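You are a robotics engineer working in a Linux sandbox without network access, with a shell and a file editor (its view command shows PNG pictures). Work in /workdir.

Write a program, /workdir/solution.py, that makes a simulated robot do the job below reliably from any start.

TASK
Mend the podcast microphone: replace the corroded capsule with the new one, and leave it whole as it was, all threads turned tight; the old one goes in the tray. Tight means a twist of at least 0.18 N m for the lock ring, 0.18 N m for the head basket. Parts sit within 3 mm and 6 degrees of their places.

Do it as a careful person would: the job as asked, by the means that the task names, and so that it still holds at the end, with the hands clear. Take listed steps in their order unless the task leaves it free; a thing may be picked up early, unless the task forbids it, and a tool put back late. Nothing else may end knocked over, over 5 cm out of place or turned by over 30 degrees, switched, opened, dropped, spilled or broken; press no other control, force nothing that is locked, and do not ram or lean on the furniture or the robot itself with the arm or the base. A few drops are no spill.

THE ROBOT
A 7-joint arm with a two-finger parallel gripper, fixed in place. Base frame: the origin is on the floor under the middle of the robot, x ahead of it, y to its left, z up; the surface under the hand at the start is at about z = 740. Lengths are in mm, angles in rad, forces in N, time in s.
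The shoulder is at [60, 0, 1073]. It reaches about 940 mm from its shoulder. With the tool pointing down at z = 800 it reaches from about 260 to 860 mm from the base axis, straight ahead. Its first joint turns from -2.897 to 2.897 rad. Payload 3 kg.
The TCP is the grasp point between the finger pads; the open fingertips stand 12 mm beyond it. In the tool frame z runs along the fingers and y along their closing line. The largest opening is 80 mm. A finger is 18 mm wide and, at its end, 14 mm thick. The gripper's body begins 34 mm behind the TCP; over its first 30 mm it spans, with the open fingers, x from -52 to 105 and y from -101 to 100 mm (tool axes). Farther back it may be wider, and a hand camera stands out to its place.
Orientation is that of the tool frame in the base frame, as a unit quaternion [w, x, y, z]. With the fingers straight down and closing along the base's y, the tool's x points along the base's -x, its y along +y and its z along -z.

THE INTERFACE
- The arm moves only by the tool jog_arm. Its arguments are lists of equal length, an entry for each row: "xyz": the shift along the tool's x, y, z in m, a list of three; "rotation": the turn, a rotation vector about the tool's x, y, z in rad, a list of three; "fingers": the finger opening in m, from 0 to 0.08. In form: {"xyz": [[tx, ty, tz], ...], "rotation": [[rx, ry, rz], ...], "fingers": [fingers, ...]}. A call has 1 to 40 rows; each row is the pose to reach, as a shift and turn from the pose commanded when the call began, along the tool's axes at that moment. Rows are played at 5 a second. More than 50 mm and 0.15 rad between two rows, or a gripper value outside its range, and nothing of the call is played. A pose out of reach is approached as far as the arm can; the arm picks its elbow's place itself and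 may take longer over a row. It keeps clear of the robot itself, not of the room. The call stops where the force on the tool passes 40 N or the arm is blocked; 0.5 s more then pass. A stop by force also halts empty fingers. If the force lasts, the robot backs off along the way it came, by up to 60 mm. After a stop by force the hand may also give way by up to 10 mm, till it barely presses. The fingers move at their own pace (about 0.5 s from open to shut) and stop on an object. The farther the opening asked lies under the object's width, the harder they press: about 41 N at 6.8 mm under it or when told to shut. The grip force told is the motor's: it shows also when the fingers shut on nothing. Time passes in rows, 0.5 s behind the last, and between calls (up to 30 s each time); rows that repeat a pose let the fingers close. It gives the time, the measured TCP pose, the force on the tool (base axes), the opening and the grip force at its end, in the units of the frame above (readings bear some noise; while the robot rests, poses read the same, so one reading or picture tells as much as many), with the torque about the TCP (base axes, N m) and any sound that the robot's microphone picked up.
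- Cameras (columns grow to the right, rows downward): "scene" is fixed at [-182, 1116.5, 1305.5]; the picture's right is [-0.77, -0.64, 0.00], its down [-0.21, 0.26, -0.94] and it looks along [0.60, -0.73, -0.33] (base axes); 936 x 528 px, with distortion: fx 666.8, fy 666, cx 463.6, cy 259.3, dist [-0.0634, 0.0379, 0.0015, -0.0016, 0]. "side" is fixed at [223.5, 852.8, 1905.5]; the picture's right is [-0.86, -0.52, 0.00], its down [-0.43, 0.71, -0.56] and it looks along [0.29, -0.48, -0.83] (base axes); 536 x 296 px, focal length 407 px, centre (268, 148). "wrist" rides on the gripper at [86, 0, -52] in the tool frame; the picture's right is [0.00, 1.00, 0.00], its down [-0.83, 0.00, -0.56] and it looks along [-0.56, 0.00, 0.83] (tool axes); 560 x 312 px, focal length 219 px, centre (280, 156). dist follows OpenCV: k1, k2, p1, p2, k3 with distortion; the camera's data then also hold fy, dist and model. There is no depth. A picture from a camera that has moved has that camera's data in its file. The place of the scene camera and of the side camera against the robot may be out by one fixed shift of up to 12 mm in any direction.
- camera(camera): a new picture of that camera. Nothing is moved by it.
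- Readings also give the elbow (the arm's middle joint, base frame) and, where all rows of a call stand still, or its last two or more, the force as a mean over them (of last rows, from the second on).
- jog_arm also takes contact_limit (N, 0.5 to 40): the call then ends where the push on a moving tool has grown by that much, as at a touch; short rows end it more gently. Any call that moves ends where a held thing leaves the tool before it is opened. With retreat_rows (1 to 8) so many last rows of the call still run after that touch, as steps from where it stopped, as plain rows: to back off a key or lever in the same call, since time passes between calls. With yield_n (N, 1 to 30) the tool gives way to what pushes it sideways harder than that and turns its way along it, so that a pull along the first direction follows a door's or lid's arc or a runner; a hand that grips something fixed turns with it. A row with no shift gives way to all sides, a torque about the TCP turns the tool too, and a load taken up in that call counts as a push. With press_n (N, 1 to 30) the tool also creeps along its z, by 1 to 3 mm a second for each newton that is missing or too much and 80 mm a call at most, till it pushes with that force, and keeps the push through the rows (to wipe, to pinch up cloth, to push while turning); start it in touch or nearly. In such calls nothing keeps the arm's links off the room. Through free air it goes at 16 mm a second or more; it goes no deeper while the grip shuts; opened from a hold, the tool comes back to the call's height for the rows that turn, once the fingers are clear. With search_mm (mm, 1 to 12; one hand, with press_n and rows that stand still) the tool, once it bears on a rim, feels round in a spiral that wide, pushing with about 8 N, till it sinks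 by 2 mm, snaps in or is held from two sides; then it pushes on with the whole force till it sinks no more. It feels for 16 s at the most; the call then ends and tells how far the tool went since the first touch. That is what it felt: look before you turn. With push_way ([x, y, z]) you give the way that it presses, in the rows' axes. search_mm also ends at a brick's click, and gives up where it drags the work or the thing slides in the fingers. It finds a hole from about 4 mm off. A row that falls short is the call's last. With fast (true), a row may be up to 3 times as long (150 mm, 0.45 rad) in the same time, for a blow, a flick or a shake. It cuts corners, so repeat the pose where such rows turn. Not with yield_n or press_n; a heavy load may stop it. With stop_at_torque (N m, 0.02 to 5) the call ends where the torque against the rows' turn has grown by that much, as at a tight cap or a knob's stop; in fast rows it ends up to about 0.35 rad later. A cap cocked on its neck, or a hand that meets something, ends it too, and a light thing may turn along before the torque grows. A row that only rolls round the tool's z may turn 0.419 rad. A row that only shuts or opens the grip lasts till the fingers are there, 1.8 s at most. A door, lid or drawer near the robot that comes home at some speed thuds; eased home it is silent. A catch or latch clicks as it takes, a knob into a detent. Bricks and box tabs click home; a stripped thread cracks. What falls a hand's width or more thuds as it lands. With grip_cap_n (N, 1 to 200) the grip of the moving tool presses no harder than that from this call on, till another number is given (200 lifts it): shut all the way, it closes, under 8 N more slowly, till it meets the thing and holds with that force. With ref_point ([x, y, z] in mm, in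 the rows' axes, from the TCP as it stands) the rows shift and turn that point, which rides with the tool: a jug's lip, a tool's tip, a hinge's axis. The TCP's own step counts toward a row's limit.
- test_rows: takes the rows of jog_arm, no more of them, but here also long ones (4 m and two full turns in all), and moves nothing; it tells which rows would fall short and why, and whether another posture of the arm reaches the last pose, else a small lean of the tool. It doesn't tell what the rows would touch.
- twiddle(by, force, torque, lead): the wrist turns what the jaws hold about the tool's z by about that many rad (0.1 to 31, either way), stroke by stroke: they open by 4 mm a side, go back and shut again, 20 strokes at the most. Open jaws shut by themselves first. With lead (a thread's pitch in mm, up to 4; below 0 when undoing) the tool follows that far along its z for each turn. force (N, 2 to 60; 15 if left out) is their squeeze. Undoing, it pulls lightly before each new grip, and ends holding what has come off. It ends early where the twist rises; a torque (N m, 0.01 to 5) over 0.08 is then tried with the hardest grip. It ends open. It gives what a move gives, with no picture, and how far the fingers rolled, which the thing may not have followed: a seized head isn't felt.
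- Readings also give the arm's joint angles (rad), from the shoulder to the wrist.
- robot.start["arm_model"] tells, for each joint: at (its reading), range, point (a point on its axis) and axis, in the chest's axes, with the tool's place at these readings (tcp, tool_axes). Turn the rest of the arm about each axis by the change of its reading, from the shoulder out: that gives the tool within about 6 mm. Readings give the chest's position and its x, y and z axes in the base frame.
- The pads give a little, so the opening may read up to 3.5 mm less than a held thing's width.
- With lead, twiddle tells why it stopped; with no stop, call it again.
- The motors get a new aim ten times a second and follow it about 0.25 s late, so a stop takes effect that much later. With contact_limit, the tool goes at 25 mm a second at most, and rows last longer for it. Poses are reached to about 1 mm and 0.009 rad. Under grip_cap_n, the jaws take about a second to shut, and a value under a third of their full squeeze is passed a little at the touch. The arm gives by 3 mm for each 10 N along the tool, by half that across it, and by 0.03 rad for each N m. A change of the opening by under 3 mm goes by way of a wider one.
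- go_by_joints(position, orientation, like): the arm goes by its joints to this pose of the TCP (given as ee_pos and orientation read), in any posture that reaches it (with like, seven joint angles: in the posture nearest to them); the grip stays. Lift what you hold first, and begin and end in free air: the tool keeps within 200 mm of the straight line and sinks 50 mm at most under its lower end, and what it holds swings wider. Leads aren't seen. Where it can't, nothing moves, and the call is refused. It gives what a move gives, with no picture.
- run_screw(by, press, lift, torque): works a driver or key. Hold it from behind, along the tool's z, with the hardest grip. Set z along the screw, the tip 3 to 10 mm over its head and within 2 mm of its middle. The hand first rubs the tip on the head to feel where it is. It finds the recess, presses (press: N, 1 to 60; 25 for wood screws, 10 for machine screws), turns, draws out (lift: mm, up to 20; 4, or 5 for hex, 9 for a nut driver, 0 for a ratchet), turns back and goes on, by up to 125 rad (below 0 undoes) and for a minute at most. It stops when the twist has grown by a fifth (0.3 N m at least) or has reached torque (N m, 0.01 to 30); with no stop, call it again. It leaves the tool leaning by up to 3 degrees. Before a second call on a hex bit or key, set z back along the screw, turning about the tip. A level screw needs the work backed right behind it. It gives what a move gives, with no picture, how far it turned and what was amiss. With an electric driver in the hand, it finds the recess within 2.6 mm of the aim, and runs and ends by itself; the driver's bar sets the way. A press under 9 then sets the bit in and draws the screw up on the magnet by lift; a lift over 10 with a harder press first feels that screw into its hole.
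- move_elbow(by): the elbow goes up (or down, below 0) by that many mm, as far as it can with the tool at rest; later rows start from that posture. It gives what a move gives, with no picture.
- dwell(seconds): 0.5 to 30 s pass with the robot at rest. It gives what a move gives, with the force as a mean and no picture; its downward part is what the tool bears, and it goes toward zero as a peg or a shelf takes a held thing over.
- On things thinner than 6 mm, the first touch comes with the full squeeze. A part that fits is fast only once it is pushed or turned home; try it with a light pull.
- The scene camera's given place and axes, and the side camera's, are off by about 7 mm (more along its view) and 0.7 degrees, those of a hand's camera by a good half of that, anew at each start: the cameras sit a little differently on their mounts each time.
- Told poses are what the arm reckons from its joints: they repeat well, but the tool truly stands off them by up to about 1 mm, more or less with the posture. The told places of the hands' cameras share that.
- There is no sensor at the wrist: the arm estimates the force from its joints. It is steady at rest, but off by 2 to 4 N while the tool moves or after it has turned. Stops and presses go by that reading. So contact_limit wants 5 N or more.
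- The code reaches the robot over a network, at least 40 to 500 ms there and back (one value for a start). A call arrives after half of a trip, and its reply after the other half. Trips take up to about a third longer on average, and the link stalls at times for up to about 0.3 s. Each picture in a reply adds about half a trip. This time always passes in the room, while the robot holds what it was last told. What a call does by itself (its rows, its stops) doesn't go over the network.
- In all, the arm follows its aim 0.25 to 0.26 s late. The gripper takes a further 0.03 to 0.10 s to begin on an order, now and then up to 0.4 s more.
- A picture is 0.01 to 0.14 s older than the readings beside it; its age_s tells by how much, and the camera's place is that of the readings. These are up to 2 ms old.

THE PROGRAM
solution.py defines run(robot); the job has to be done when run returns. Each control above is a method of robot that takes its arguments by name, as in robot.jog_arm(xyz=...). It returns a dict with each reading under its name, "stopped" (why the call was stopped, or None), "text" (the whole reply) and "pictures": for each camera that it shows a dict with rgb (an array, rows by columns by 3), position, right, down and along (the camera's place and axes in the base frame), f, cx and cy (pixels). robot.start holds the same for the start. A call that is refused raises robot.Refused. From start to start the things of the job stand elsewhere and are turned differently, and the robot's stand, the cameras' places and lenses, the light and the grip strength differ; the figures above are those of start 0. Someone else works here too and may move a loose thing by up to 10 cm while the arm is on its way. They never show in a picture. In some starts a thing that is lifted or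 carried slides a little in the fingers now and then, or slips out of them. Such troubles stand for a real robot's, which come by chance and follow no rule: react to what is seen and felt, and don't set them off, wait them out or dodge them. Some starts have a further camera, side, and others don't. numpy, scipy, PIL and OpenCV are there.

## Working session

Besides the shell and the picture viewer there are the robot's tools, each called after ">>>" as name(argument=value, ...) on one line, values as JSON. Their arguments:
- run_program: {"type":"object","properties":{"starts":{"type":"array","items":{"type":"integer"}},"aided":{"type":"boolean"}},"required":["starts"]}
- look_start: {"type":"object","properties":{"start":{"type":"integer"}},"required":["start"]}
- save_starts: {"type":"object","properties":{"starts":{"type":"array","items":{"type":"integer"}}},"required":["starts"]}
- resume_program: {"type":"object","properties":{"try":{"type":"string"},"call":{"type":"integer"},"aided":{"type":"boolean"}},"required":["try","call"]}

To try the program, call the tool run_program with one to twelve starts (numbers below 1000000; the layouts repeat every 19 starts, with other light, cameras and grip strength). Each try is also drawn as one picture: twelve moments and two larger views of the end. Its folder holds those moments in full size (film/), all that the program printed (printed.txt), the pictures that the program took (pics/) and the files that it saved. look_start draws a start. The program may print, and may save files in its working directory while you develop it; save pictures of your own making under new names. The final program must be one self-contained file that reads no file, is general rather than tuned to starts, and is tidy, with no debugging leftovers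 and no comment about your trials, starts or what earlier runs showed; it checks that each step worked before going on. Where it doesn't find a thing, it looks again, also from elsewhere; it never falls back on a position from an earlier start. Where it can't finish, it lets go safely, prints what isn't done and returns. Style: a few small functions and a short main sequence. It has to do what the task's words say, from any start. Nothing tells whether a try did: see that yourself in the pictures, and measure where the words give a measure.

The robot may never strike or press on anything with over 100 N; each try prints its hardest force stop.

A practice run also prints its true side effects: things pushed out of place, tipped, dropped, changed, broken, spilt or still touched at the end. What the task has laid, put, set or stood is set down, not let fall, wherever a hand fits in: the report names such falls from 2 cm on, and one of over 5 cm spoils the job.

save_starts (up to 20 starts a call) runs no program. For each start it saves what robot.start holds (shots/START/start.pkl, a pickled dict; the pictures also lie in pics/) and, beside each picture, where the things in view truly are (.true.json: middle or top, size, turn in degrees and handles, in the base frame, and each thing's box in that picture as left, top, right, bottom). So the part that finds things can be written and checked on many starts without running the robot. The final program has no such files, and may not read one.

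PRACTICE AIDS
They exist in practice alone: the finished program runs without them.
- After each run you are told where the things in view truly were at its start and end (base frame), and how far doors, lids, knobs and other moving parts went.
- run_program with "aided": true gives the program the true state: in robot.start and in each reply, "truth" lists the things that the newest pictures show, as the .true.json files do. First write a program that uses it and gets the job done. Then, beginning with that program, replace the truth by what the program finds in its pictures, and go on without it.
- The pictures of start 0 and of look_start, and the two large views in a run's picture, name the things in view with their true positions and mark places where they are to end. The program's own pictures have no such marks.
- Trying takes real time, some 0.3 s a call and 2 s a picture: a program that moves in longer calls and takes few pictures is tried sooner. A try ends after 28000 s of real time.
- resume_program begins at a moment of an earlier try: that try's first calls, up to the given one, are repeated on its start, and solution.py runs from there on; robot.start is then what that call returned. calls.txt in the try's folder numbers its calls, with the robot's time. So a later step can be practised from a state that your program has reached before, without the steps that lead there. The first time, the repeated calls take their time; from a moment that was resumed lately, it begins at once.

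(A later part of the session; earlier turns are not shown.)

```bash
cd /workdir; cat build.sh; wc src/*.py; cat src/d_job.py
```

```text
cd /workdir; cat src/a_vision.py src/b_arm.py src/c_chart.py src/d_job.py > src/whole.py; cat src/whole.py "$@" > solution.py; python3 -c "import solution" && wc -l solution.py
   164   1188   8616 src/a_vision.py
   148    747   6648 src/b_arm.py
    78    362   3222 src/c_chart.py
   655   3888  33078 src/d_job.py
  1045   6185  51564 src/whole.py
  2090  12370 103128 total


# ---------------------------------------------------------------- finding things

LEAD = 1 / (2 * np.pi)                    # a thread's advance for each rad
THREAD = 3.0                              # its length
TIGHT = 0.25                              # N m: what is asked, with a margin
LIGHT = 11                                # N: a squeeze that slips before the whole microphone turns
SEATED = 2.3                              # the most that a part may seem to be above its seat
UNDO_FROM, DO_UP_FROM = -1.7, 3.3         # the ends of a stroke of the wrist
TO_STAND, TO_FIT = 0.95, 1.25             # how far the hand can lean over the board, and over the microphone
HOVER = 45.0                              # the height over a grip from which a part is measured
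TWISTS = np.linspace(UNDO_FROM, DO_UP_FROM, 26)

# Points on the gripper's body, the camera and the wrist, in the tool frame.
SPINE = [(55, -45), (70, -42), (86, -40), (105, -58), (-52, -44), (-55, -100), (-60, -160), (-70, -220)]
HAND = np.array([*product((-28, 0, 28), range(-100, 101, 20), (-34, -90)),
                 *((x, y, z) for y in (-24, 0, 24) for x, z in SPINE)])
FINGERTIPS = np.array([(x, y, 12) for x in (-9, 9) for y in (-22, -8, 8, 22)])


class Part:
    """seat: height of its middle on the microphone; hold: how far above its middle it is gripped;
    squeeze: how hard; tint: its log red/green and green/blue against the board's."""

    def __init__(self, name, profile, tint, seat, hold, squeeze, threaded=False):
        self.name, self.profile, self.tint = name, profile, tint
        self.seat, self.hold, self.squeeze, self.threaded = seat, hold, squeeze, threaded
        self.radius = np.interp(hold, self.profile[:, 1], self.profile[:, 0])
        self.bulk = np.linalg.norm(self.profile, axis=1).max()
        self.lying = min(np.arange(1.4, 1.8, 0.01), key=lambda t: self.depth([np.sin(t), 0, np.cos(t)]))
        self.pose, self.tight, self.fallen = None, False, False
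        self.not_at, self.insertions = [], 0

    def width(self, hand):
        """Its size between the fingers of that hand."""
        endwise = by_ends(self.pose.axis @ attitude(hand.yaw, hand.lean))
        return 2 * (self.depth(UP) if endwise else self.radius)

    def depth(self, axis):
        """How far it reaches below its middle."""
        return (self.profile @ [np.hypot(*axis[:2]), -axis[2]]).max()

    def tilt_to_rest(self, axis):
        """The least tilt at which a hand that has its axis so can put it down."""
        tilts = np.sign(slant(axis)) * np.array([0, self.lying, np.pi])
        return min(tilts, key=lambda tilt: max(awkwardness(slant(axis) - tilt), awkwardness(TO_STAND + 0.05)))


def by_ends(axis):
    """Whether a part with this axis in the tool frame is held by its ends."""
    return abs(axis[1]) > 0.7


def slant(axis):
    """The lean of the hand that brings such a part most upright."""
    return 0.0 if by_ends(axis) else np.arctan2(axis[0], -axis[2])


def awkwardness(lean):
    """How far a lean is from the one that keeps both the camera and the hand's back highest."""
    return abs(lean - 0.17)


def can_right(axis, most_lean):
    return not by_ends(axis) and -0.5 < slant(axis) < most_lean


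def tilted(*tilts):
    """Axes all round at these tilts."""
    return [np.sin(tilt) * towards(angle) + np.cos(tilt) * UP for tilt in tilts
            for angle in np.linspace(0, 2 * np.pi, 1 + int(19.5 * np.sin(tilt)), endpoint=False)]


def grid(centre, across, along, span, step=1.5):
    a, b = np.mgrid[-span:span + step:step, -span:span + step:step].reshape(2, -1, 1)
    return centre + a * across + b * along


def propped_up(point):
    """Guesses for a part near a point that rests on something else, at any tilt."""
    centres = point + np.mgrid[-15:16:2.5, -15:16:2.5, -10:16:2.5].reshape(3, -1).T
    return [(axis, centres) for axis in tilted(*np.linspace(0, np.pi, 10))]


class Bench:
    """Keeps track of where everything is, and takes the hand about without touching it."""

    def __init__(self, robot, parts):
        self.robot, self.arm, self.parts = robot, Arm(robot), parts
        self.mount = np.zeros(6)
        self.foot = self.chart = self.first_chart = None
        self.held = self.in_hand = None
        self.surveys, self.tried_grips, self.bad_spots = 0, [], []

    def look(self):
        return View(self.robot.camera(camera="wrist")["pictures"]["wrist"], self.mount)

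    def gap(self, part):
        """How far a part is above its seat; infinite if it isn't on the microphone."""
        if part.pose is None or np.linalg.norm((part.pose.centre - self.foot)[:2]) > 8 or part.pose.axis[2] < 0.9:
            return np.inf
        return part.pose.centre[2] - self.foot[2] - part.seat

    def stack(self):
        """Profiles of the body and of all that is on it."""
        return [BODY] + [p.profile + [0, p.seat + self.gap(p)] for p in self.parts if self.gap(p) < np.inf]

    def top(self):
        return self.foot[2] + max(profile[-1, 1] for profile in self.stack())

    def move_microphone(self, foot):
        for part in self.parts:
            if self.gap(part) < np.inf:
                part.pose = Pose(part.pose.centre + foot - self.foot, part.pose.axis)
        self.foot = foot

    def heights(self, wanted):
        """How high things reach all over the chart, leaving out the part that is wanted."""
        chart = self.chart
        bare = chart.bare | (abs(chart.beyond - 9) < 8)
        if wanted:
            bare = bare | (chart.away(wanted.pose.centre) < wanted.bulk + 12)
        inside = np.maximum(distance_to(bare) - CELL, 0)
        heights = chart.floor + np.where(chart.beyond > 0, (1.7 * inside).clip(0, 260), (4 * inside).clip(0, 23))
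        heights[distance_to(chart.tray) + distance_to(~chart.tray) < 9] = self.foot[2] + 23
        things = [(self.foot, 64, self.foot[2] + 18), (self.foot, 26, self.top())]
        things += [(p.pose.centre, p.bulk, p.pose.centre[2] + p.depth(-p.pose.axis))
                   for p in self.parts if p.pose and p is not wanted and self.gap(p) == np.inf]
        for centre, radius, top in things:
            heights = np.maximum(heights, (top + 6) * (chart.away(centre) < radius + 10))
        return heights

    def choose(self, options, wanted=None):
        """The hand that the arm reaches best and that keeps clearest.

        An option is a cost and a hand, and perhaps a further hand that is to follow from it.
        """
        heights, loose = self.heights(wanted), wanted and self.gap(wanted) == np.inf

        def price(hand):
            points = HAND
            if loose:
                points = np.vstack([HAND, FINGERTIPS + np.sign(FINGERTIPS) * [0, wanted.width(hand) / 2, 0]])
            body = np.vstack([hand.tcp + points @ attitude(hand.yaw, hand.lean).T, self.arm.forearm(hand)])
            overlap = np.maximum(heights[self.chart.cells(body)] + 1 - body[:, 2], 0)
            return self.arm.strain(hand) + 0.5 * np.sqrt(overlap).sum()

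        options = [option for option in options if all(map(self.arm.reaches, option[1:]))]
        if not options:
            raise Setback("it is out of the arm's reach")
        return min(options, key=lambda option: option[0] + sum(map(price, option[1:])))[1]

    def travel(self, goal):
        """Go to goal over the top of everything. Long turns are made upright, in easy reach."""
        arm, start = self.arm, self.arm.hand
        step, overhang = (15, self.held.bulk + np.linalg.norm(self.in_hand.centre)) if self.held else (40, 20)
        level = self.top() + 18 + overhang
        turn = abs(arm.twist(goal) - arm.twist(start))
        if np.linalg.norm((goal.tcp - start.tcp)[:2]) > 15 or max(turn, abs(goal.lean - start.lean)) > 0.2:
            if start.tcp[2] < level:
                arm.go(raised(start, level - start.tcp[2]), step)
            if turn > 1.8 and max(abs(start.lean), abs(goal.lean)) > 0.2:
                middle = (start.tcp + goal.tcp) / 2
                for twist in arm.twist(start), arm.twist(goal):
                    arm.go(arm.around(arm.bearing(middle), min(arm.radius(middle), 720), level, twist), step)
            if goal.tcp[2] < level:
                arm.go(raised(goal, level - goal.tcp[2]), step)
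        arm.go(goal, step)

    def look_from(self, hand):
        self.travel(hand)
        return self.look()

    def find_microphone(self, profiles):
        """Look round the table for the microphone, and return where its foot is."""
        for bearing in (0.5, 0.0, 1.0, -0.5, 1.5, -1.0):
            self.arm.go(raised(self.arm.hand, max(0, TABLE + 210 - self.arm.tcp[2])))
            self.arm.go(self.arm.around(bearing, 430, TABLE + 340))
            view = self.look()
            centres = grid(self.arm.around(bearing, 600, TABLE + 10).tcp, towards(0), towards(np.pi / 2), 350, 5)
            for _, guess in matches([view], profiles, [(UP, centres[view.shows(view.project(centres))])])[:2]:
                pose, support = refine([view], profiles, guess, [10, 10, 10, 0, 0, 0])
                if support > 0.42:
                    return pose.centre
        raise Setback("the microphone is nowhere to be seen")

    def calibrate(self, fitted):
        """Circle the whole microphone to learn its exact place, and how the camera sits on the hand."""
        self.foot = self.find_microphone([BODY] + [p.profile + [0, p.seat] for p in fitted])
        for part in fitted:
            part.pose = Pose(self.foot + part.seat * UP, UP)
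        views = []
        for twist, lean in ((-1.5, 0), (-1.1, -0.6), (0, 0), (1.6, 0.5), (1.9, -0.6), (1.6, 0), (3.1, 0)):
            yaw = self.arm.bearing(self.foot) + twist
            self.arm.go(Hand(self.foot + 172 * UP + 120 * lean * towards(yaw), yaw, lean), within=1.5)
            views.append(self.look())
        pose, support = refine(views, self.stack(), Pose(self.foot, UP), [20] * 3 + [0] * 3 + [5] * 3 + [0.01] * 3,
                               reaches=(20, 16, 12, 8, 5, 3, 2, 2, 1.5))
        if support < 0.42:
            self.mount *= 0
            raise Setback("the views of the microphone don't agree")
        self.move_microphone(pose.centre)
        return True

    def track_microphone(self, view):
        guesses = [(UP, grid(self.foot, towards(0), towards(np.pi / 2), 9))]
        for _, guess in matches([view], self.stack(), guesses):
            pose, support = refine([view], self.stack(), guess, [3, 3, 0, 0, 0, 0])
            if support > 0.27:
                return self.move_microphone(pose.centre)
        self.move_microphone(np.r_[self.find_microphone(self.stack())[:2], self.foot[2]])
        raise Setback("the microphone wasn't where it had been")

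    def survey(self):
        """Chart the bench anew, each time from somewhat other places; returns the views."""
        self.arm.fingers(80)
        bearing = self.arm.bearing(self.foot) + 0.2 * np.sin(2.4 * self.surveys)
        self.surveys += 1
        stands = [(-0.55, 420, 320, 1.3)] + [(turn, 400, 320, 0) for turn in (-0.55, 0, 0.55)]
        stands += [(turn, 700, 290, 0) for turn in (0.5, 0.2, -0.1, -0.45)]
        views = [self.look_from(self.arm.around(bearing + turn, radius, TABLE + height, twist))
                 for turn, radius, height, twist in stands]
        chart = Chart(views, self.foot)
        if chart.tray is None:
            raise Setback("the tray is nowhere to be seen")
        self.chart, self.first_chart = chart, self.first_chart or chart
        return views

    def has_colour(self, part, view, pose):
        """Whether the view shows the part's colour at that pose, and another round it."""
        spokes = view.contour([part.profile], pose)[0] - pose.centre
        halo = 1.3 * part.bulk * unit(np.cross(spokes, pose.centre - view.eye))
        inner, outer = np.median(sample(view.tint, view.project(pose.centre + [0.85 * spokes, halo])), axis=1)
        return (view.shows(view.project(pose.centre))
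                and all(abs((inner - self.chart.board_tint)[:2] - part.tint) < [0.38, 0.6])
                and np.linalg.norm((inner - outer) * [1, 1, 0.3]) > 0.25 * np.linalg.norm(part.tint))

    def has_room(self, part, pose):
        """Whether the part could be at that pose without being inside the table or the microphone."""
        if pose.centre[2] - part.depth(pose.axis) < TABLE - 5:
            return False
        radius, height = np.linalg.norm((pose.centre - self.foot)[:2]), pose.centre[2] - self.foot[2]
        underside = height - min(part.radius, part.depth(UP))
        return height > part.seat - 3 or radius > np.interp(underside + 3, BODY[:, 1], BODY[:, 0]) + 5

    def recognise(self, part, views, guesses, slacks, least, axes=np.eye(3)):
        """The pose that the part's outline and colour bear out, or None. Of the slacks,
        a later one counts only where it fits clearly better."""
        best = None
        for _, guess in matches(views, [part.profile], guesses)[:12]:
            for rank, slack in enumerate(slacks):
                pose, support = refine(views, [part.profile], guess, slack, axes)
                support -= 0.06 * rank
                if (support > least and self.has_room(part, pose)
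                        and any(self.has_colour(part, view, pose) for view in views)):
                    best, least = pose, support
        return best

    def on_the_axis(self, part):
        return [(UP, self.foot + (part.seat + np.arange(0, 45.0))[:, None] * UP)]

    def at_rest(self, part, cells):
        """Guesses for all the ways in which a part may stand or lie in some cells of the chart."""
        chart = self.chart
        for other in self.parts:
            if other.pose and other is not part:
                cells = cells & (chart.away(other.pose.centre) > other.radius + 6)
        floor = chart.floor + np.interp(chart.away(self.foot), (20, 64, 65), (21, 11, 0)) + 4 * chart.tray
        spots = np.c_[chart.points[cells][:, :2], floor[cells]]
        return [(axis, spots + part.depth(axis) * UP) for axis in tilted(0, part.lying, np.pi) if len(spots)]

    def look_at(self, point, way):
        """A close view of a point, looking roughly that way."""
        stands = product(self.arm.bearing(point) + TWISTS, (0, -0.15, -0.3, -0.45), (200, 250, 330))
        return self.look_from(self.choose(
            (height / 200 - lean - 4 * np.cos(yaw - way), aimed(point, height / np.cos(0.6 - lean), yaw, lean))
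            for yaw, lean, height in stands))

    def inspect(self, part, point):
        """Look for a part near a point, from two sides that the microphone doesn't hide."""
< truncated lines 290-350 >
...n)
            pose = self.recognise(self.held, [view], [(axes @ self.in_hand.axis, centres)], slacks, least, axes)
            if pose:
                self.in_hand = Pose((pose.centre - tcp) @ axes, pose.axis @ axes)
                return


# ---------------------------------------------------------------- handling things

class Fitter(Bench):
    """Picks parts up, turns them on their threads and puts them down."""

    def grip_for(self, part, yaw, lean):
        """The hand with its pads on the part and its fingertips just off the ground."""
        (centre, axis), axes = part.pose, attitude(yaw, lean)
        hold = 0 if by_ends(axis @ axes) else part.hold * np.sign(axis[2] + 0.5)
        tcp = centre + hold * axis - 3 * axes[:, 2]
        tcp[2] = max(tcp[2], centre[2] - part.depth(axis) + 1.5 + 12 * np.cos(lean) + 9 * abs(np.sin(lean)))
        return Hand(tcp, yaw, lean)

    def grips(self, part, twist, most_lean):
        """Ways to grip a part, with costs. Those that can't bring it upright serve to lay it better."""
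        centre, axis = part.pose
        tried = [hand for hand in self.tried_grips if np.linalg.norm(hand.tcp - centre) < 30]
        for yaw, lean in product(self.arm.bearing(centre) + TWISTS, np.arange(-12, 21) * 0.05):
            in_hand = axis @ attitude(yaw, lean)
            askew = np.hypot(in_hand[0], in_hand[2]) if by_ends(in_hand) else abs(in_hand[1])
            if askew < 0.35:
                hand, needed = self.grip_for(part, yaw, lean), slant(in_hand)
                tilt = part.tilt_to_rest(in_hand)
                detour = 2 * max(abs(tilt), part.lying) + max(awkwardness(lean), awkwardness(needed - tilt))
                cost = abs(needed) if can_right(in_hand, most_lean) else detour
                cost += sum(np.cos(h.yaw - yaw) > 0.9 and abs(h.lean - lean) < 0.3 for h in tried)
                yield 2 * cost + 3 * askew + 0.03 * abs(self.arm.twist(hand) - twist), hand

    def approach(self, part, twist=0.0, most_lean=TO_STAND):
        """Hover over a part, finding it again if it has moved; returns the hand that would grip it."""
        for _ in range(3):
            if not part.pose:
                self.search(part)
            hand = self.choose(self.grips(part, twist if self.gap(part) < np.inf else 0, most_lean), part)
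            self.tried_grips.append(hand)
            self.travel(raised(hand, HOVER))
            self.arm.fingers(80)
            if self.confirm(part):
                self.tried_grips.pop()
                return self.grip_for(part, hand.yaw, hand.lean)
            self.inspect(part, part.pose.centre)
        raise Setback(f"the {part.name} can't be made out")

    def close_on(self, part):
        self.arm.fingers(0, grip_cap_n=part.squeeze)
        width = part.width(self.arm.hand)
        if not width - 5 < self.arm.width < max(width, 2 * part.profile[:, 0].max()) + 3:
            raise Setback(f"the fingers missed the {part.name}")

    def take_hold(self, part, hand):
        if self.gap(part) == np.inf:
            self.tried_grips.append(hand)
        self.arm.fingers(part.width(hand) + 16)
        self.arm.go(raised(hand, HOVER - 8), within=2)
        self.arm.go(hand, 5, within=0.4, contact_limit=10)
        self.close_on(part)

    def release(self):
        if self.arm.opening == 0:
            self.arm.fingers(self.arm.width + 15)

    def let_go(self):
        self.held = None
        self.release()
        self.arm.go(raised(self.arm.hand, HOVER), 10)

    def grip_anew(self, part, twist):
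        """Let go of a part on its thread, swing the wrist back and grip again."""
        arm, height = self.arm, self.arm.tcp[2]
        self.release()
        arm.roll(arm.twist(arm.hand) - twist, step=0.4)
        arm.go(Hand(np.r_[self.foot[:2], height], arm.bearing(self.foot) + twist, 0), within=0.4)
        self.close_on(part)

    def unscrew(self, part):
        """Turn stroke by stroke till a light pull lifts the part off."""
        arm, squeeze = self.arm, part.squeeze if self.gap(part) < SEATED else LIGHT
        for _ in range(7):
            if arm.move(raised(arm.hand, 7), 0.6, contact_limit=7, grip_cap_n=part.squeeze):
                return
            if arm.twist(arm.hand) > UNDO_FROM + 0.5:
                self.grip_anew(part, UNDO_FROM)
            stroke = DO_UP_FROM - arm.twist(arm.hand)
            arm.roll(-stroke, -stroke * LEAD - 0.7, grip_cap_n=squeeze)
            squeeze = LIGHT
        raise Setback(f"the {part.name} doesn't come off")

    def resistance(self):
        """The torque against a slight further turn: by how much its reading drops as the fingers open."""
        self.arm.roll(0.12, step=0.03)
        strained = self.arm.state["ft_torque"][2]
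        self.release()
        return strained - self.arm.state["ft_torque"][2]

    def screw_down(self, part):
        """Spin the part down its thread, then snug it bit by bit; True once it has felt tight three times."""
        arm, to_spin, felt_tight = self.arm, min(self.gap(part), THREAD) / LEAD, 0
        for _ in range(20):
            if arm.twist(arm.hand) < UNDO_FROM + 0.5:
                self.grip_anew(part, DO_UP_FROM)
            else:
                self.close_on(part)
            if to_spin > 0:
                stroke = min(arm.twist(arm.hand) - UNDO_FROM, to_spin)
                arm.move(raised(arm.hand, -4), 0.6, contact_limit=5, grip_cap_n=LIGHT)
                arm.roll(stroke, stroke * LEAD)
                to_spin -= stroke
            elif (torque := self.resistance()) > TIGHT:
                felt_tight += 1
                if felt_tight == 3:
                    print(f"the {part.name} is tight: {torque:.2f} N m")
                    return True
            elif torque < TIGHT / 3 and not felt_tight:
                to_spin = 1.5
        return False

    def pick(self, part, hand):
        """Grip a part and lift it, unscrewing it first if it is on its thread."""
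        self.take_hold(part, hand)
        centre, axis = (part.pose.centre - self.arm.tcp) @ self.arm.axes, part.pose.axis @ self.arm.axes
        self.in_hand = Pose(centre * [1, 0, 1], unit(axis * ([0, 1, 0] if by_ends(axis) else [1, 0, 1])))
        if part.threaded and self.gap(part) < THREAD + SEATED:
            self.unscrew(part)
        self.held, part.pose = part, None
        self.arm.go(raised(self.arm.hand, 30), 5, contact_limit=12)

    def holding_at(self, centre, yaw, tilt):
        """The hand that has the held part's middle at centre, tilted by that much."""
        lean = slant(self.in_hand.axis) - tilt
        return Hand(centre - attitude(yaw, lean) @ self.in_hand.centre, yaw, lean)

    def placings(self, centre, tilt):
        """Ways to put the held part at centre; where it will lie, with the grip that then rights it."""
        for twist in TWISTS:
            hand = self.holding_at(centre, self.arm.bearing(centre) + twist, tilt)
            axis = attitude(hand.yaw, hand.lean) @ self.in_hand.axis
            following = [Hand(centre + 3 * UP, heading(-axis), -0.55)] if axis[2] < 0.5 else []
            yield 0.03 * abs(twist), hand, *following

    def offer(self, centre, above, tilt=0.0):
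        """Carry the held part to above a place, and take a look there."""
        view = self.look_from(raised(self.choose(self.placings(centre, tilt)), above))
        self.check_hold(view)
        return view

    def lower(self, centre, above, tilt=0.0):
        """Ease the held part down till it bears; returns how far above centre that is."""
        hand = self.holding_at(centre, self.arm.hand.yaw, tilt)
        self.arm.go(raised(hand, above), 5, within=0.3, contact_limit=8)
        self.arm.move(raised(hand, -7), 1.2, contact_limit=5)
        return self.arm.tcp[2] - hand.tcp[2]

    def set_down(self, in_tray=False):
        """Stand the held part in the tray or on a free spot; lay it if the grip doesn't allow that."""
        part, axis = self.held, self.in_hand.axis
        tilt = part.tilt_to_rest(axis)
        depth = part.depth(attitude(0, slant(axis) - tilt) @ axis) * UP
        centre = self.tray_spot(depth, tilt) if in_tray else self.free_spot(depth, tilt)
        try:
            self.offer(centre, 25, tilt)
            if self.lower(centre, 6, tilt) > 4 and self.lower(centre, 5, tilt) > 10:
                raise Setback(f"something is in the way of the {part.name}")
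        except Setback:
            self.bad_spots.append(centre)
            raise
        part.pose = Pose(centre, self.arm.axes @ self.in_hand.axis if tilt or by_ends(axis) else UP)
        self.let_go()

    def tray_spot(self, depth, tilt):
        """The place in the middle of the tray, as seen from over it, or from higher if need be."""
        for above in (60, 230):
            if self.chart.spot_tray(self.offer(self.chart.tray_floor() + depth, above, tilt)):
                return self.chart.tray_floor() + depth
        raise Setback("the tray isn't where it had been")

    def free_spot(self, depth, tilt):
        """A bare place on the board in easy reach, near the microphone but with room for the hand."""
        chart = self.chart
        room = np.minimum(distance_to(~chart.bare | (chart.beyond > 0)), chart.away(self.foot) - 90)
        for other in self.parts:
            if other.pose:
                room = np.minimum(room, chart.away(other.pose.centre) - 2 * other.bulk)
        for spot in self.bad_spots:
            room = np.minimum(room, 25 + chart.away(spot) / 3)
        costs = (np.maximum(55 - room, 0) / 15 + abs(chart.away(self.foot) - 5 * self.held.bulk) / 300
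                 + np.maximum(self.arm.radius(chart.points) - 750, 0) / 15)[::8, ::8].ravel()
        spots = chart.points[::8, ::8].reshape(-1, 3) + depth
        hand = self.choose((costs[i] + cost, *hands) for i in costs.argsort()[:120]
                           for cost, *hands in self.placings(spots[i], tilt))
        return hand.tcp + attitude(hand.yaw, hand.lean) @ self.in_hand.centre

    def insert(self):
        """Put the held part on the microphone, trying a little to the side where it catches.

        It is let go once it is seated, or so far over what is there that it settles by itself.
        """
        part = self.held
        above = self.top() - self.foot[2] - part.seat + part.depth(UP) + 2
        for _ in range(9):
            view, hand = self.offer(self.foot + part.seat * UP, above + 12), self.arm.hand
            if hand.lean > 0.4:           # from so far above, the fingers hide the microphone
                view = self.look_from(hand._replace(tcp=hand.tcp + 70 * towards(hand.yaw)))
            self.track_microphone(view)
            aside = 0.6 * np.sqrt(part.insertions % 9) * towards(2.4 * part.insertions)
            part.insertions += 1
            gap = self.lower(self.foot + part.seat * UP + aside, above)
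            if gap < np.clip(above - 14, SEATED + 0.5, 17.5):
                break
        part.pose = Pose(self.foot + (part.seat + gap) * UP, UP)
        self.let_go()

    def free_hand(self):
        """After a setback: set down what is still held, or else open the fingers."""
        if self.held and self.arm.width > 8:
            self.set_down()
        elif self.arm.opening == 0:
            if self.held:
                self.held.fallen = True
            self.let_go()


# ---------------------------------------------------------------- the job
# Each step looks at how things stand. It returns True if its goal is met, and else does what comes next.

def take_off(fitter, part):
    """Goal: the part rests on the bench, away from the microphone."""
    hand = fitter.approach(part, UNDO_FROM * part.threaded)
    if np.linalg.norm((part.pose.centre - fitter.foot)[:2]) > 45:
        return True
    fitter.pick(part, hand)
    fitter.set_down()


def scrap(fitter, part):
    """Goal: the part has been set down in the tray."""
    hand = fitter.approach(part)
    if fitter.chart.in_tray(part.pose.centre) and not part.fallen:
        return True
    part.fallen = False
    fitter.pick(part, hand)
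    fitter.set_down(in_tray=True)


def fit(fitter, part):
    """Goal: the part sits on its seat, and is tight if it has a thread."""
    hand = fitter.approach(part, DO_UP_FROM * part.threaded, TO_FIT)
    gap = fitter.gap(part)
    if gap < SEATED and part.tight == part.threaded:
        return True
    if part.threaded and gap < THREAD + SEATED:
        fitter.take_hold(part, hand)
        part.tight = fitter.screw_down(part)
        part.pose = Pose(fitter.foot + part.seat * UP, UP)
        fitter.let_go()
        return
    fitter.pick(part, hand)
    if can_right(fitter.in_hand.axis, TO_FIT + 0.05):
        fitter.insert()
    else:
        fitter.set_down()


def lock_in(fitter, capsule, ring):
    """Goal: the capsule is still in place under the ring. If it isn't, both go on anew."""
    fitter.approach(capsule)
    if fitter.gap(capsule) < SEATED and ring.tight:
        return True
    ring.tight = False
    if not all(carry_out(fitter, *step) for step in ((take_off, ring), (fit, capsule), (fit, ring))):
        raise Setback(f"the {capsule.name} isn't locked in")


def withdraw(fitter, by):
    return fitter.arm.move(raised(fitter.arm.hand, by))


def carry_out(fitter, step, *subjects, tries=14):
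    """Repeat a step till it finds its goal met; False if it never does."""
    for _ in range(tries):
        try:
            fitter.free_hand()
            if step(fitter, *subjects):
                return True
        except (Setback, fitter.robot.Refused) as trouble:
            print("setback:", trouble)
            fitter.arm.rest()
    return False


def run(robot):
    old = Part("corroded capsule", CAPSULE, (0.65, 0.35), seat=87, hold=7, squeeze=30)
    new = Part("new capsule", CAPSULE, (0.0, 0.0), seat=87, hold=7, squeeze=30)
    ring = Part("lock ring", RING, (0.2, 0.9), seat=79, hold=4.5, squeeze=200, threaded=True)
    foam = Part("foam insert", FOAM, (0.15, 1.25), seat=99, hold=11, squeeze=12)
    basket = Part("head basket", BASKET, (-0.05, -0.15), seat=92, hold=11, squeeze=21, threaded=True)
    fitter = Fitter(robot, [old, new, ring, foam, basket])
    steps = [("find the microphone", Bench.calibrate, [old, ring, foam, basket]),
             ("find the new capsule", Bench.search, new),
             *((f"take off the {part.name}", take_off, part) for part in (basket, foam, ring)),
             ("put the corroded capsule in the tray", scrap, old),
             *((f"fit the {part.name}", fit, part) for part in (new, ring)),
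             ("check that the new capsule is locked in", lock_in, new, ring),
             *((f"fit the {part.name}", fit, part) for part in (foam, basket))]
    while steps and carry_out(fitter, *steps[0][1:]):
        steps.pop(0)
    carry_out(fitter, withdraw, 80, tries=3)
    print("not done: " + ", ".join(name for name, _, _ in steps) if steps else "the microphone is mended")
```

```bash
cd /workdir; sed -n 285,356p src/d_job.py; cat dev/hooks.py; cat dev/ed.py
```

```text
        guesses = self.at_rest(part, self.chart.away(point) < 30)
        if distance < 30:
            guesses += self.on_the_axis(part)
        slacks = [3, 3, 0, 0, 0, 0.3], [3, 3, 5, 0.2, 0.2, 0.3]
        part.pose = self.recognise(part, views, guesses, slacks, 0.5)
        if not part.pose and self.first_chart.in_the_open(point):
            part.pose = self.recognise(part, views, guesses + propped_up(point), slacks, 0.38)

    def promise(self, part, point):
        """A place promises more if it once was bare or is near the board, less if it was searched in vain."""
        first, cell = self.first_chart, self.first_chart.cells(point)
        in_vain = sum(np.linalg.norm(point - place) < 25 for place in part.not_at)
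        return (0.15 if first.clearance[cell] > 8 else -first.beyond[cell] / 1500) - 0.05 * in_vain

    def likely_places(self, part, views):
        """A few places where the views hint at the part, and last the top of the microphone."""
        chart, places = self.chart, []
        cells = (~chart.bare & ((chart.beyond < 60) | (distance_to(chart.bare) < 35))
                 & (chart.beyond < 300) & (abs(self.arm.radius(chart.points) - 600) < 330))
        cells[::2, ::2] = cells[1::2, 1::2] = False
        hints = matches(views, [part.profile], self.at_rest(part, cells) + self.on_the_axis(part))
        for _, guess in sorted(hints, key=lambda hint: -hint[0] - self.promise(part, hint[1].centre)):
            fresh = len(places) < 5 and all(np.linalg.norm(guess.centre - place) > 25 for place in places)
            if fresh and self.has_room(part, guess) and any(self.has_colour(part, v, guess) for v in views):
                places.append(guess.centre)
        return places + [self.foot + (part.seat + 10) * UP]

    def search(self, part):
        """Look for a part all over the bench, then closely at the likeliest places."""
        for place in self.likely_places(part, self.survey()):
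            part.not_at.append(place)
            self.inspect(part, place)
            if part.pose:
                part.not_at.pop()
                return True
        raise Setback(f"the {part.name} is nowhere to be seen")

    def confirm(self, part):
        """Measure a part from close above; False if it isn't there."""
        view = self.look()
        self.chart.spot_tray(view)
        if self.gap(part) < np.inf:
            self.track_microphone(view)
        if self.gap(part) < np.inf and part.pose.axis[2] > 0.985:
            guesses, slacks = self.on_the_axis(part), ([0.1, 0.1, 3, 0, 0, 0], [2, 2, 3, 0.1, 0.1, 0])
        else:
            guesses = [(part.pose.axis, grid(part.pose.centre, towards(0), towards(np.pi / 2), 18))]
            slacks = ([3, 3, 0, 0, 0, 0.2],)
        pose = self.recognise(part, [view], guesses, slacks, 0.33)
        part.pose = pose or part.pose
        return pose is not None

    def check_hold(self, view):
        """Measure how the held part sits between the pads: much as before, or else slid further."""
        tcp, axes = self.arm.tcp, self.arm.axes
        slacks = [3, 0.5, 3, 0, 0, 0], [3, 0.5, 3, 0, 0.4, 0]
        for span, least in (0, 0.42), (15, 0.27):
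            centres = grid(tcp + axes @ self.in_hand.centre, axes[:, 0], axes[:, 2], span)
            pose = self.recognise(self.held, [view], [(axes @ self.in_hand.axis, centres)], slacks, least, axes)
            if pose:
                self.in_hand = Pose((pose.centre - tcp) @ axes, pose.axis @ axes)
                return


# ---------------------------------------------------------------- handling things

class Fitter(Bench):
    """Picks parts up, turns them on their threads and puts them down."""

    def grip_for(self, part, yaw, lean):
        """The hand with its pads on the part and its fingertips just off the ground."""
        (centre, axis), axes = part.pose, attitude(yaw, lean)


# ======== development hooks ========
import sys, pickle, time, traceback
np.set_printoptions(suppress=True, precision=2, linewidth=200)
_T={}; _n=[0]; _F=[None]
def _note(r):
    t=r.get('truth',[])
    if isinstance(t,dict): t=t.get('things',t)
    for x in t:
        k=x['name']; o=_T.get(k)
        if o and 'centre' in x and k in ('podcast microphone','red scrap tray','yellow t-shirt','microphone leaflet') and (np.abs(np.subtract(x['centre'],o['centre'])).max()>1.5 or abs(x.get('yaw',0)-o.get('yaw',0))>2): print('   !!MOVED',k,o['centre'],x['centre'],o.get('yaw'),x.get('yaw'))
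        _T[k]=x
def _tr(n):
    t=_T.get(n); return (t['centre'],t.get('tilt')) if t else None
def _fmt(a):
    if isinstance(a,Part): return a.name
    if isinstance(a,Hand): return 'H(%s tw%.2f l%.2f)'%(a.tcp.round(1),_F[0].arm.twist(a),a.lean)
    if isinstance(a,Pose): return 'P(%s %s)'%(a.centre.round(1),a.axis)
    if isinstance(a,(float,np.floating)): return '%.2f'%a
    if isinstance(a,np.ndarray): return str(a.round(1))
    if isinstance(a,(int,bool,np.bool_,str,type(None))): return str(a)
    return '.'
def _wrap(cls,name):
    f=getattr(cls,name)
    def g(s,*a,**k):
        print('%6.1f %s'%(s.arm.state['time_s'],name),*map(_fmt,a)); r=f(s,*a,**k)
        if name in('lower','screw_down','choose','resistance'): print('       ->',_fmt(r),_tr(s.held.name) if s.held and name=='lower' else '')
        if name in('calibrate','track_microphone'): print('       mic',s.foot,'%.2f'%_sup[-1][1],_tr('podcast microphone'),s.mount*[1,1,1,57,57,57] if name=='calibrate' else '')
        if name in('check_hold','pick'): print('       in hand',_fmt(s.in_hand))
        return r
    setattr(cls,name,g)
for n in 'calibrate find_microphone track_microphone survey inspect search confirm check_hold choose'.split(): _wrap(Bench,n)
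for n in 'approach take_hold let_go unscrew screw_down pick offer lower set_down insert resistance'.split(): _wrap(Fitter,n)
_sup=[]; _refine=refine
def refine(*a,**k):
    r=_refine(*a,**k); _sup.append(r); return r
_rec=Bench.recognise
def _recognise(s,part,*a,**k):
    del _sup[:]; r=_rec(s,part,*a,**k)
    print('       REC',sys._getframe(1).f_code.co_name,'p%d'%_n[0],part.name,_fmt(r),'sup',_fmt(next((x[1] for x in _sup if x[0] is r),None)),np.array([x[1] for x in _sup]),'true',_tr(part.name)); return r
Bench.recognise=_recognise
def _look(s):
    r=s.robot.camera(camera='wrist'); _note(r); _n[0]+=1
    r.update(T=dict(_T),last={k:v for k,v in s.arm.state.items() if k not in('pictures','truth','text')},mount=s.mount.copy(),foot=s.foot,held=s.held and s.held.name,in_hand=s.in_hand and tuple(s.in_hand),poses={p.name:p.pose and tuple(p.pose) for p in s.parts})
    f=sys._getframe(1)
    while f.f_code.co_name in('look_from','<listcomp>','g'): f=f.f_back
    pickle.dump(r,open('p%03d_%s.pkl'%(_n[0],f.f_code.co_name),'wb'))
    return View(r['pictures']['wrist'],s.mount)
Bench.look=_look
_init=Bench.__init__
def _i(s,*a): _init(s,*a); _F[0]=s
Bench.__init__=_i
_jog=Arm.jog
def _j(s,sh,tu,**k):
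    try: return _jog(s,sh,tu,**k)
    finally:
        l=s.state; _note(l); who=sys._getframe(1).f_code.co_name
        odd=[x[:90] for x in l['text'].split('\n') if x.startswith(('sound','out of'))]
        if l['stopped'] or odd or who=='roll' or (who=='fingers' and s.opening==0) or l['elbow'][2]<1000:
            print('%6.1f    %s'%(l['time_s'],who),len(sh),_fmt(s.hand),'F',l['contact_force'],'Tz',l['ft_torque'][2],'w',l['gripper_width'],l['finger_force'],(l['stopped'] or '')[11:50],odd or '','ELBOW %s %s'%(l['elbow'],l['joint angles']) if l['elbow'][2]<1000 or odd else '')
Arm.jog=_j
_drops={}
_pick=Fitter.pick
def _p(s,part,hand):
    _pick(s,part,hand)
    if DROPS and part.name not in _drops:
        _drops[part.name]=1
        if _rng.random()<DROPS:
            off=_rng.uniform(5,60)*towards(_rng.uniform(0,7))
            z=s.top()+18+part.bulk+np.linalg.norm(s.in_hand.centre)
            s.travel(s.arm.hand._replace(tcp=np.r_[s.foot[:2],z]+off))
            s.arm.fingers(80); s.arm.rest(); s.arm.go(raised(s.arm.hand,30)); s.arm.fingers(0)
            print('setback: DROP',part.name,_tr(part.name)); raise Setback('d')
Fitter.pick=_p
DROPS=0
_run=run
def run(robot):
    global _rng; _rng=np.random.default_rng(int(robot.start['pictures']['wrist']['rgb'].sum()))
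    out=sys.stdout; sys.stdout=open('log.txt','w',buffering=1); _note(robot.start)
    try: _run(robot)
    except Exception: traceback.print_exc(file=sys.stdout)
    sys.stdout=out
    L=open('log.txt').read().split('\n')
    print('; '.join([x[9:70] for x in L if x.startswith('setback') and x!='setback: d'][:12]+[L[-2][:150]]))
def edit(f,*pairs):
    s=open('/workdir/'+f).read()
    for a,b in zip(pairs[::2],pairs[1::2]):
        assert s.count(a)==1,(a,s.count(a)); s=s.replace(a,b)
    open('/workdir/'+f,'w').write(s)
```

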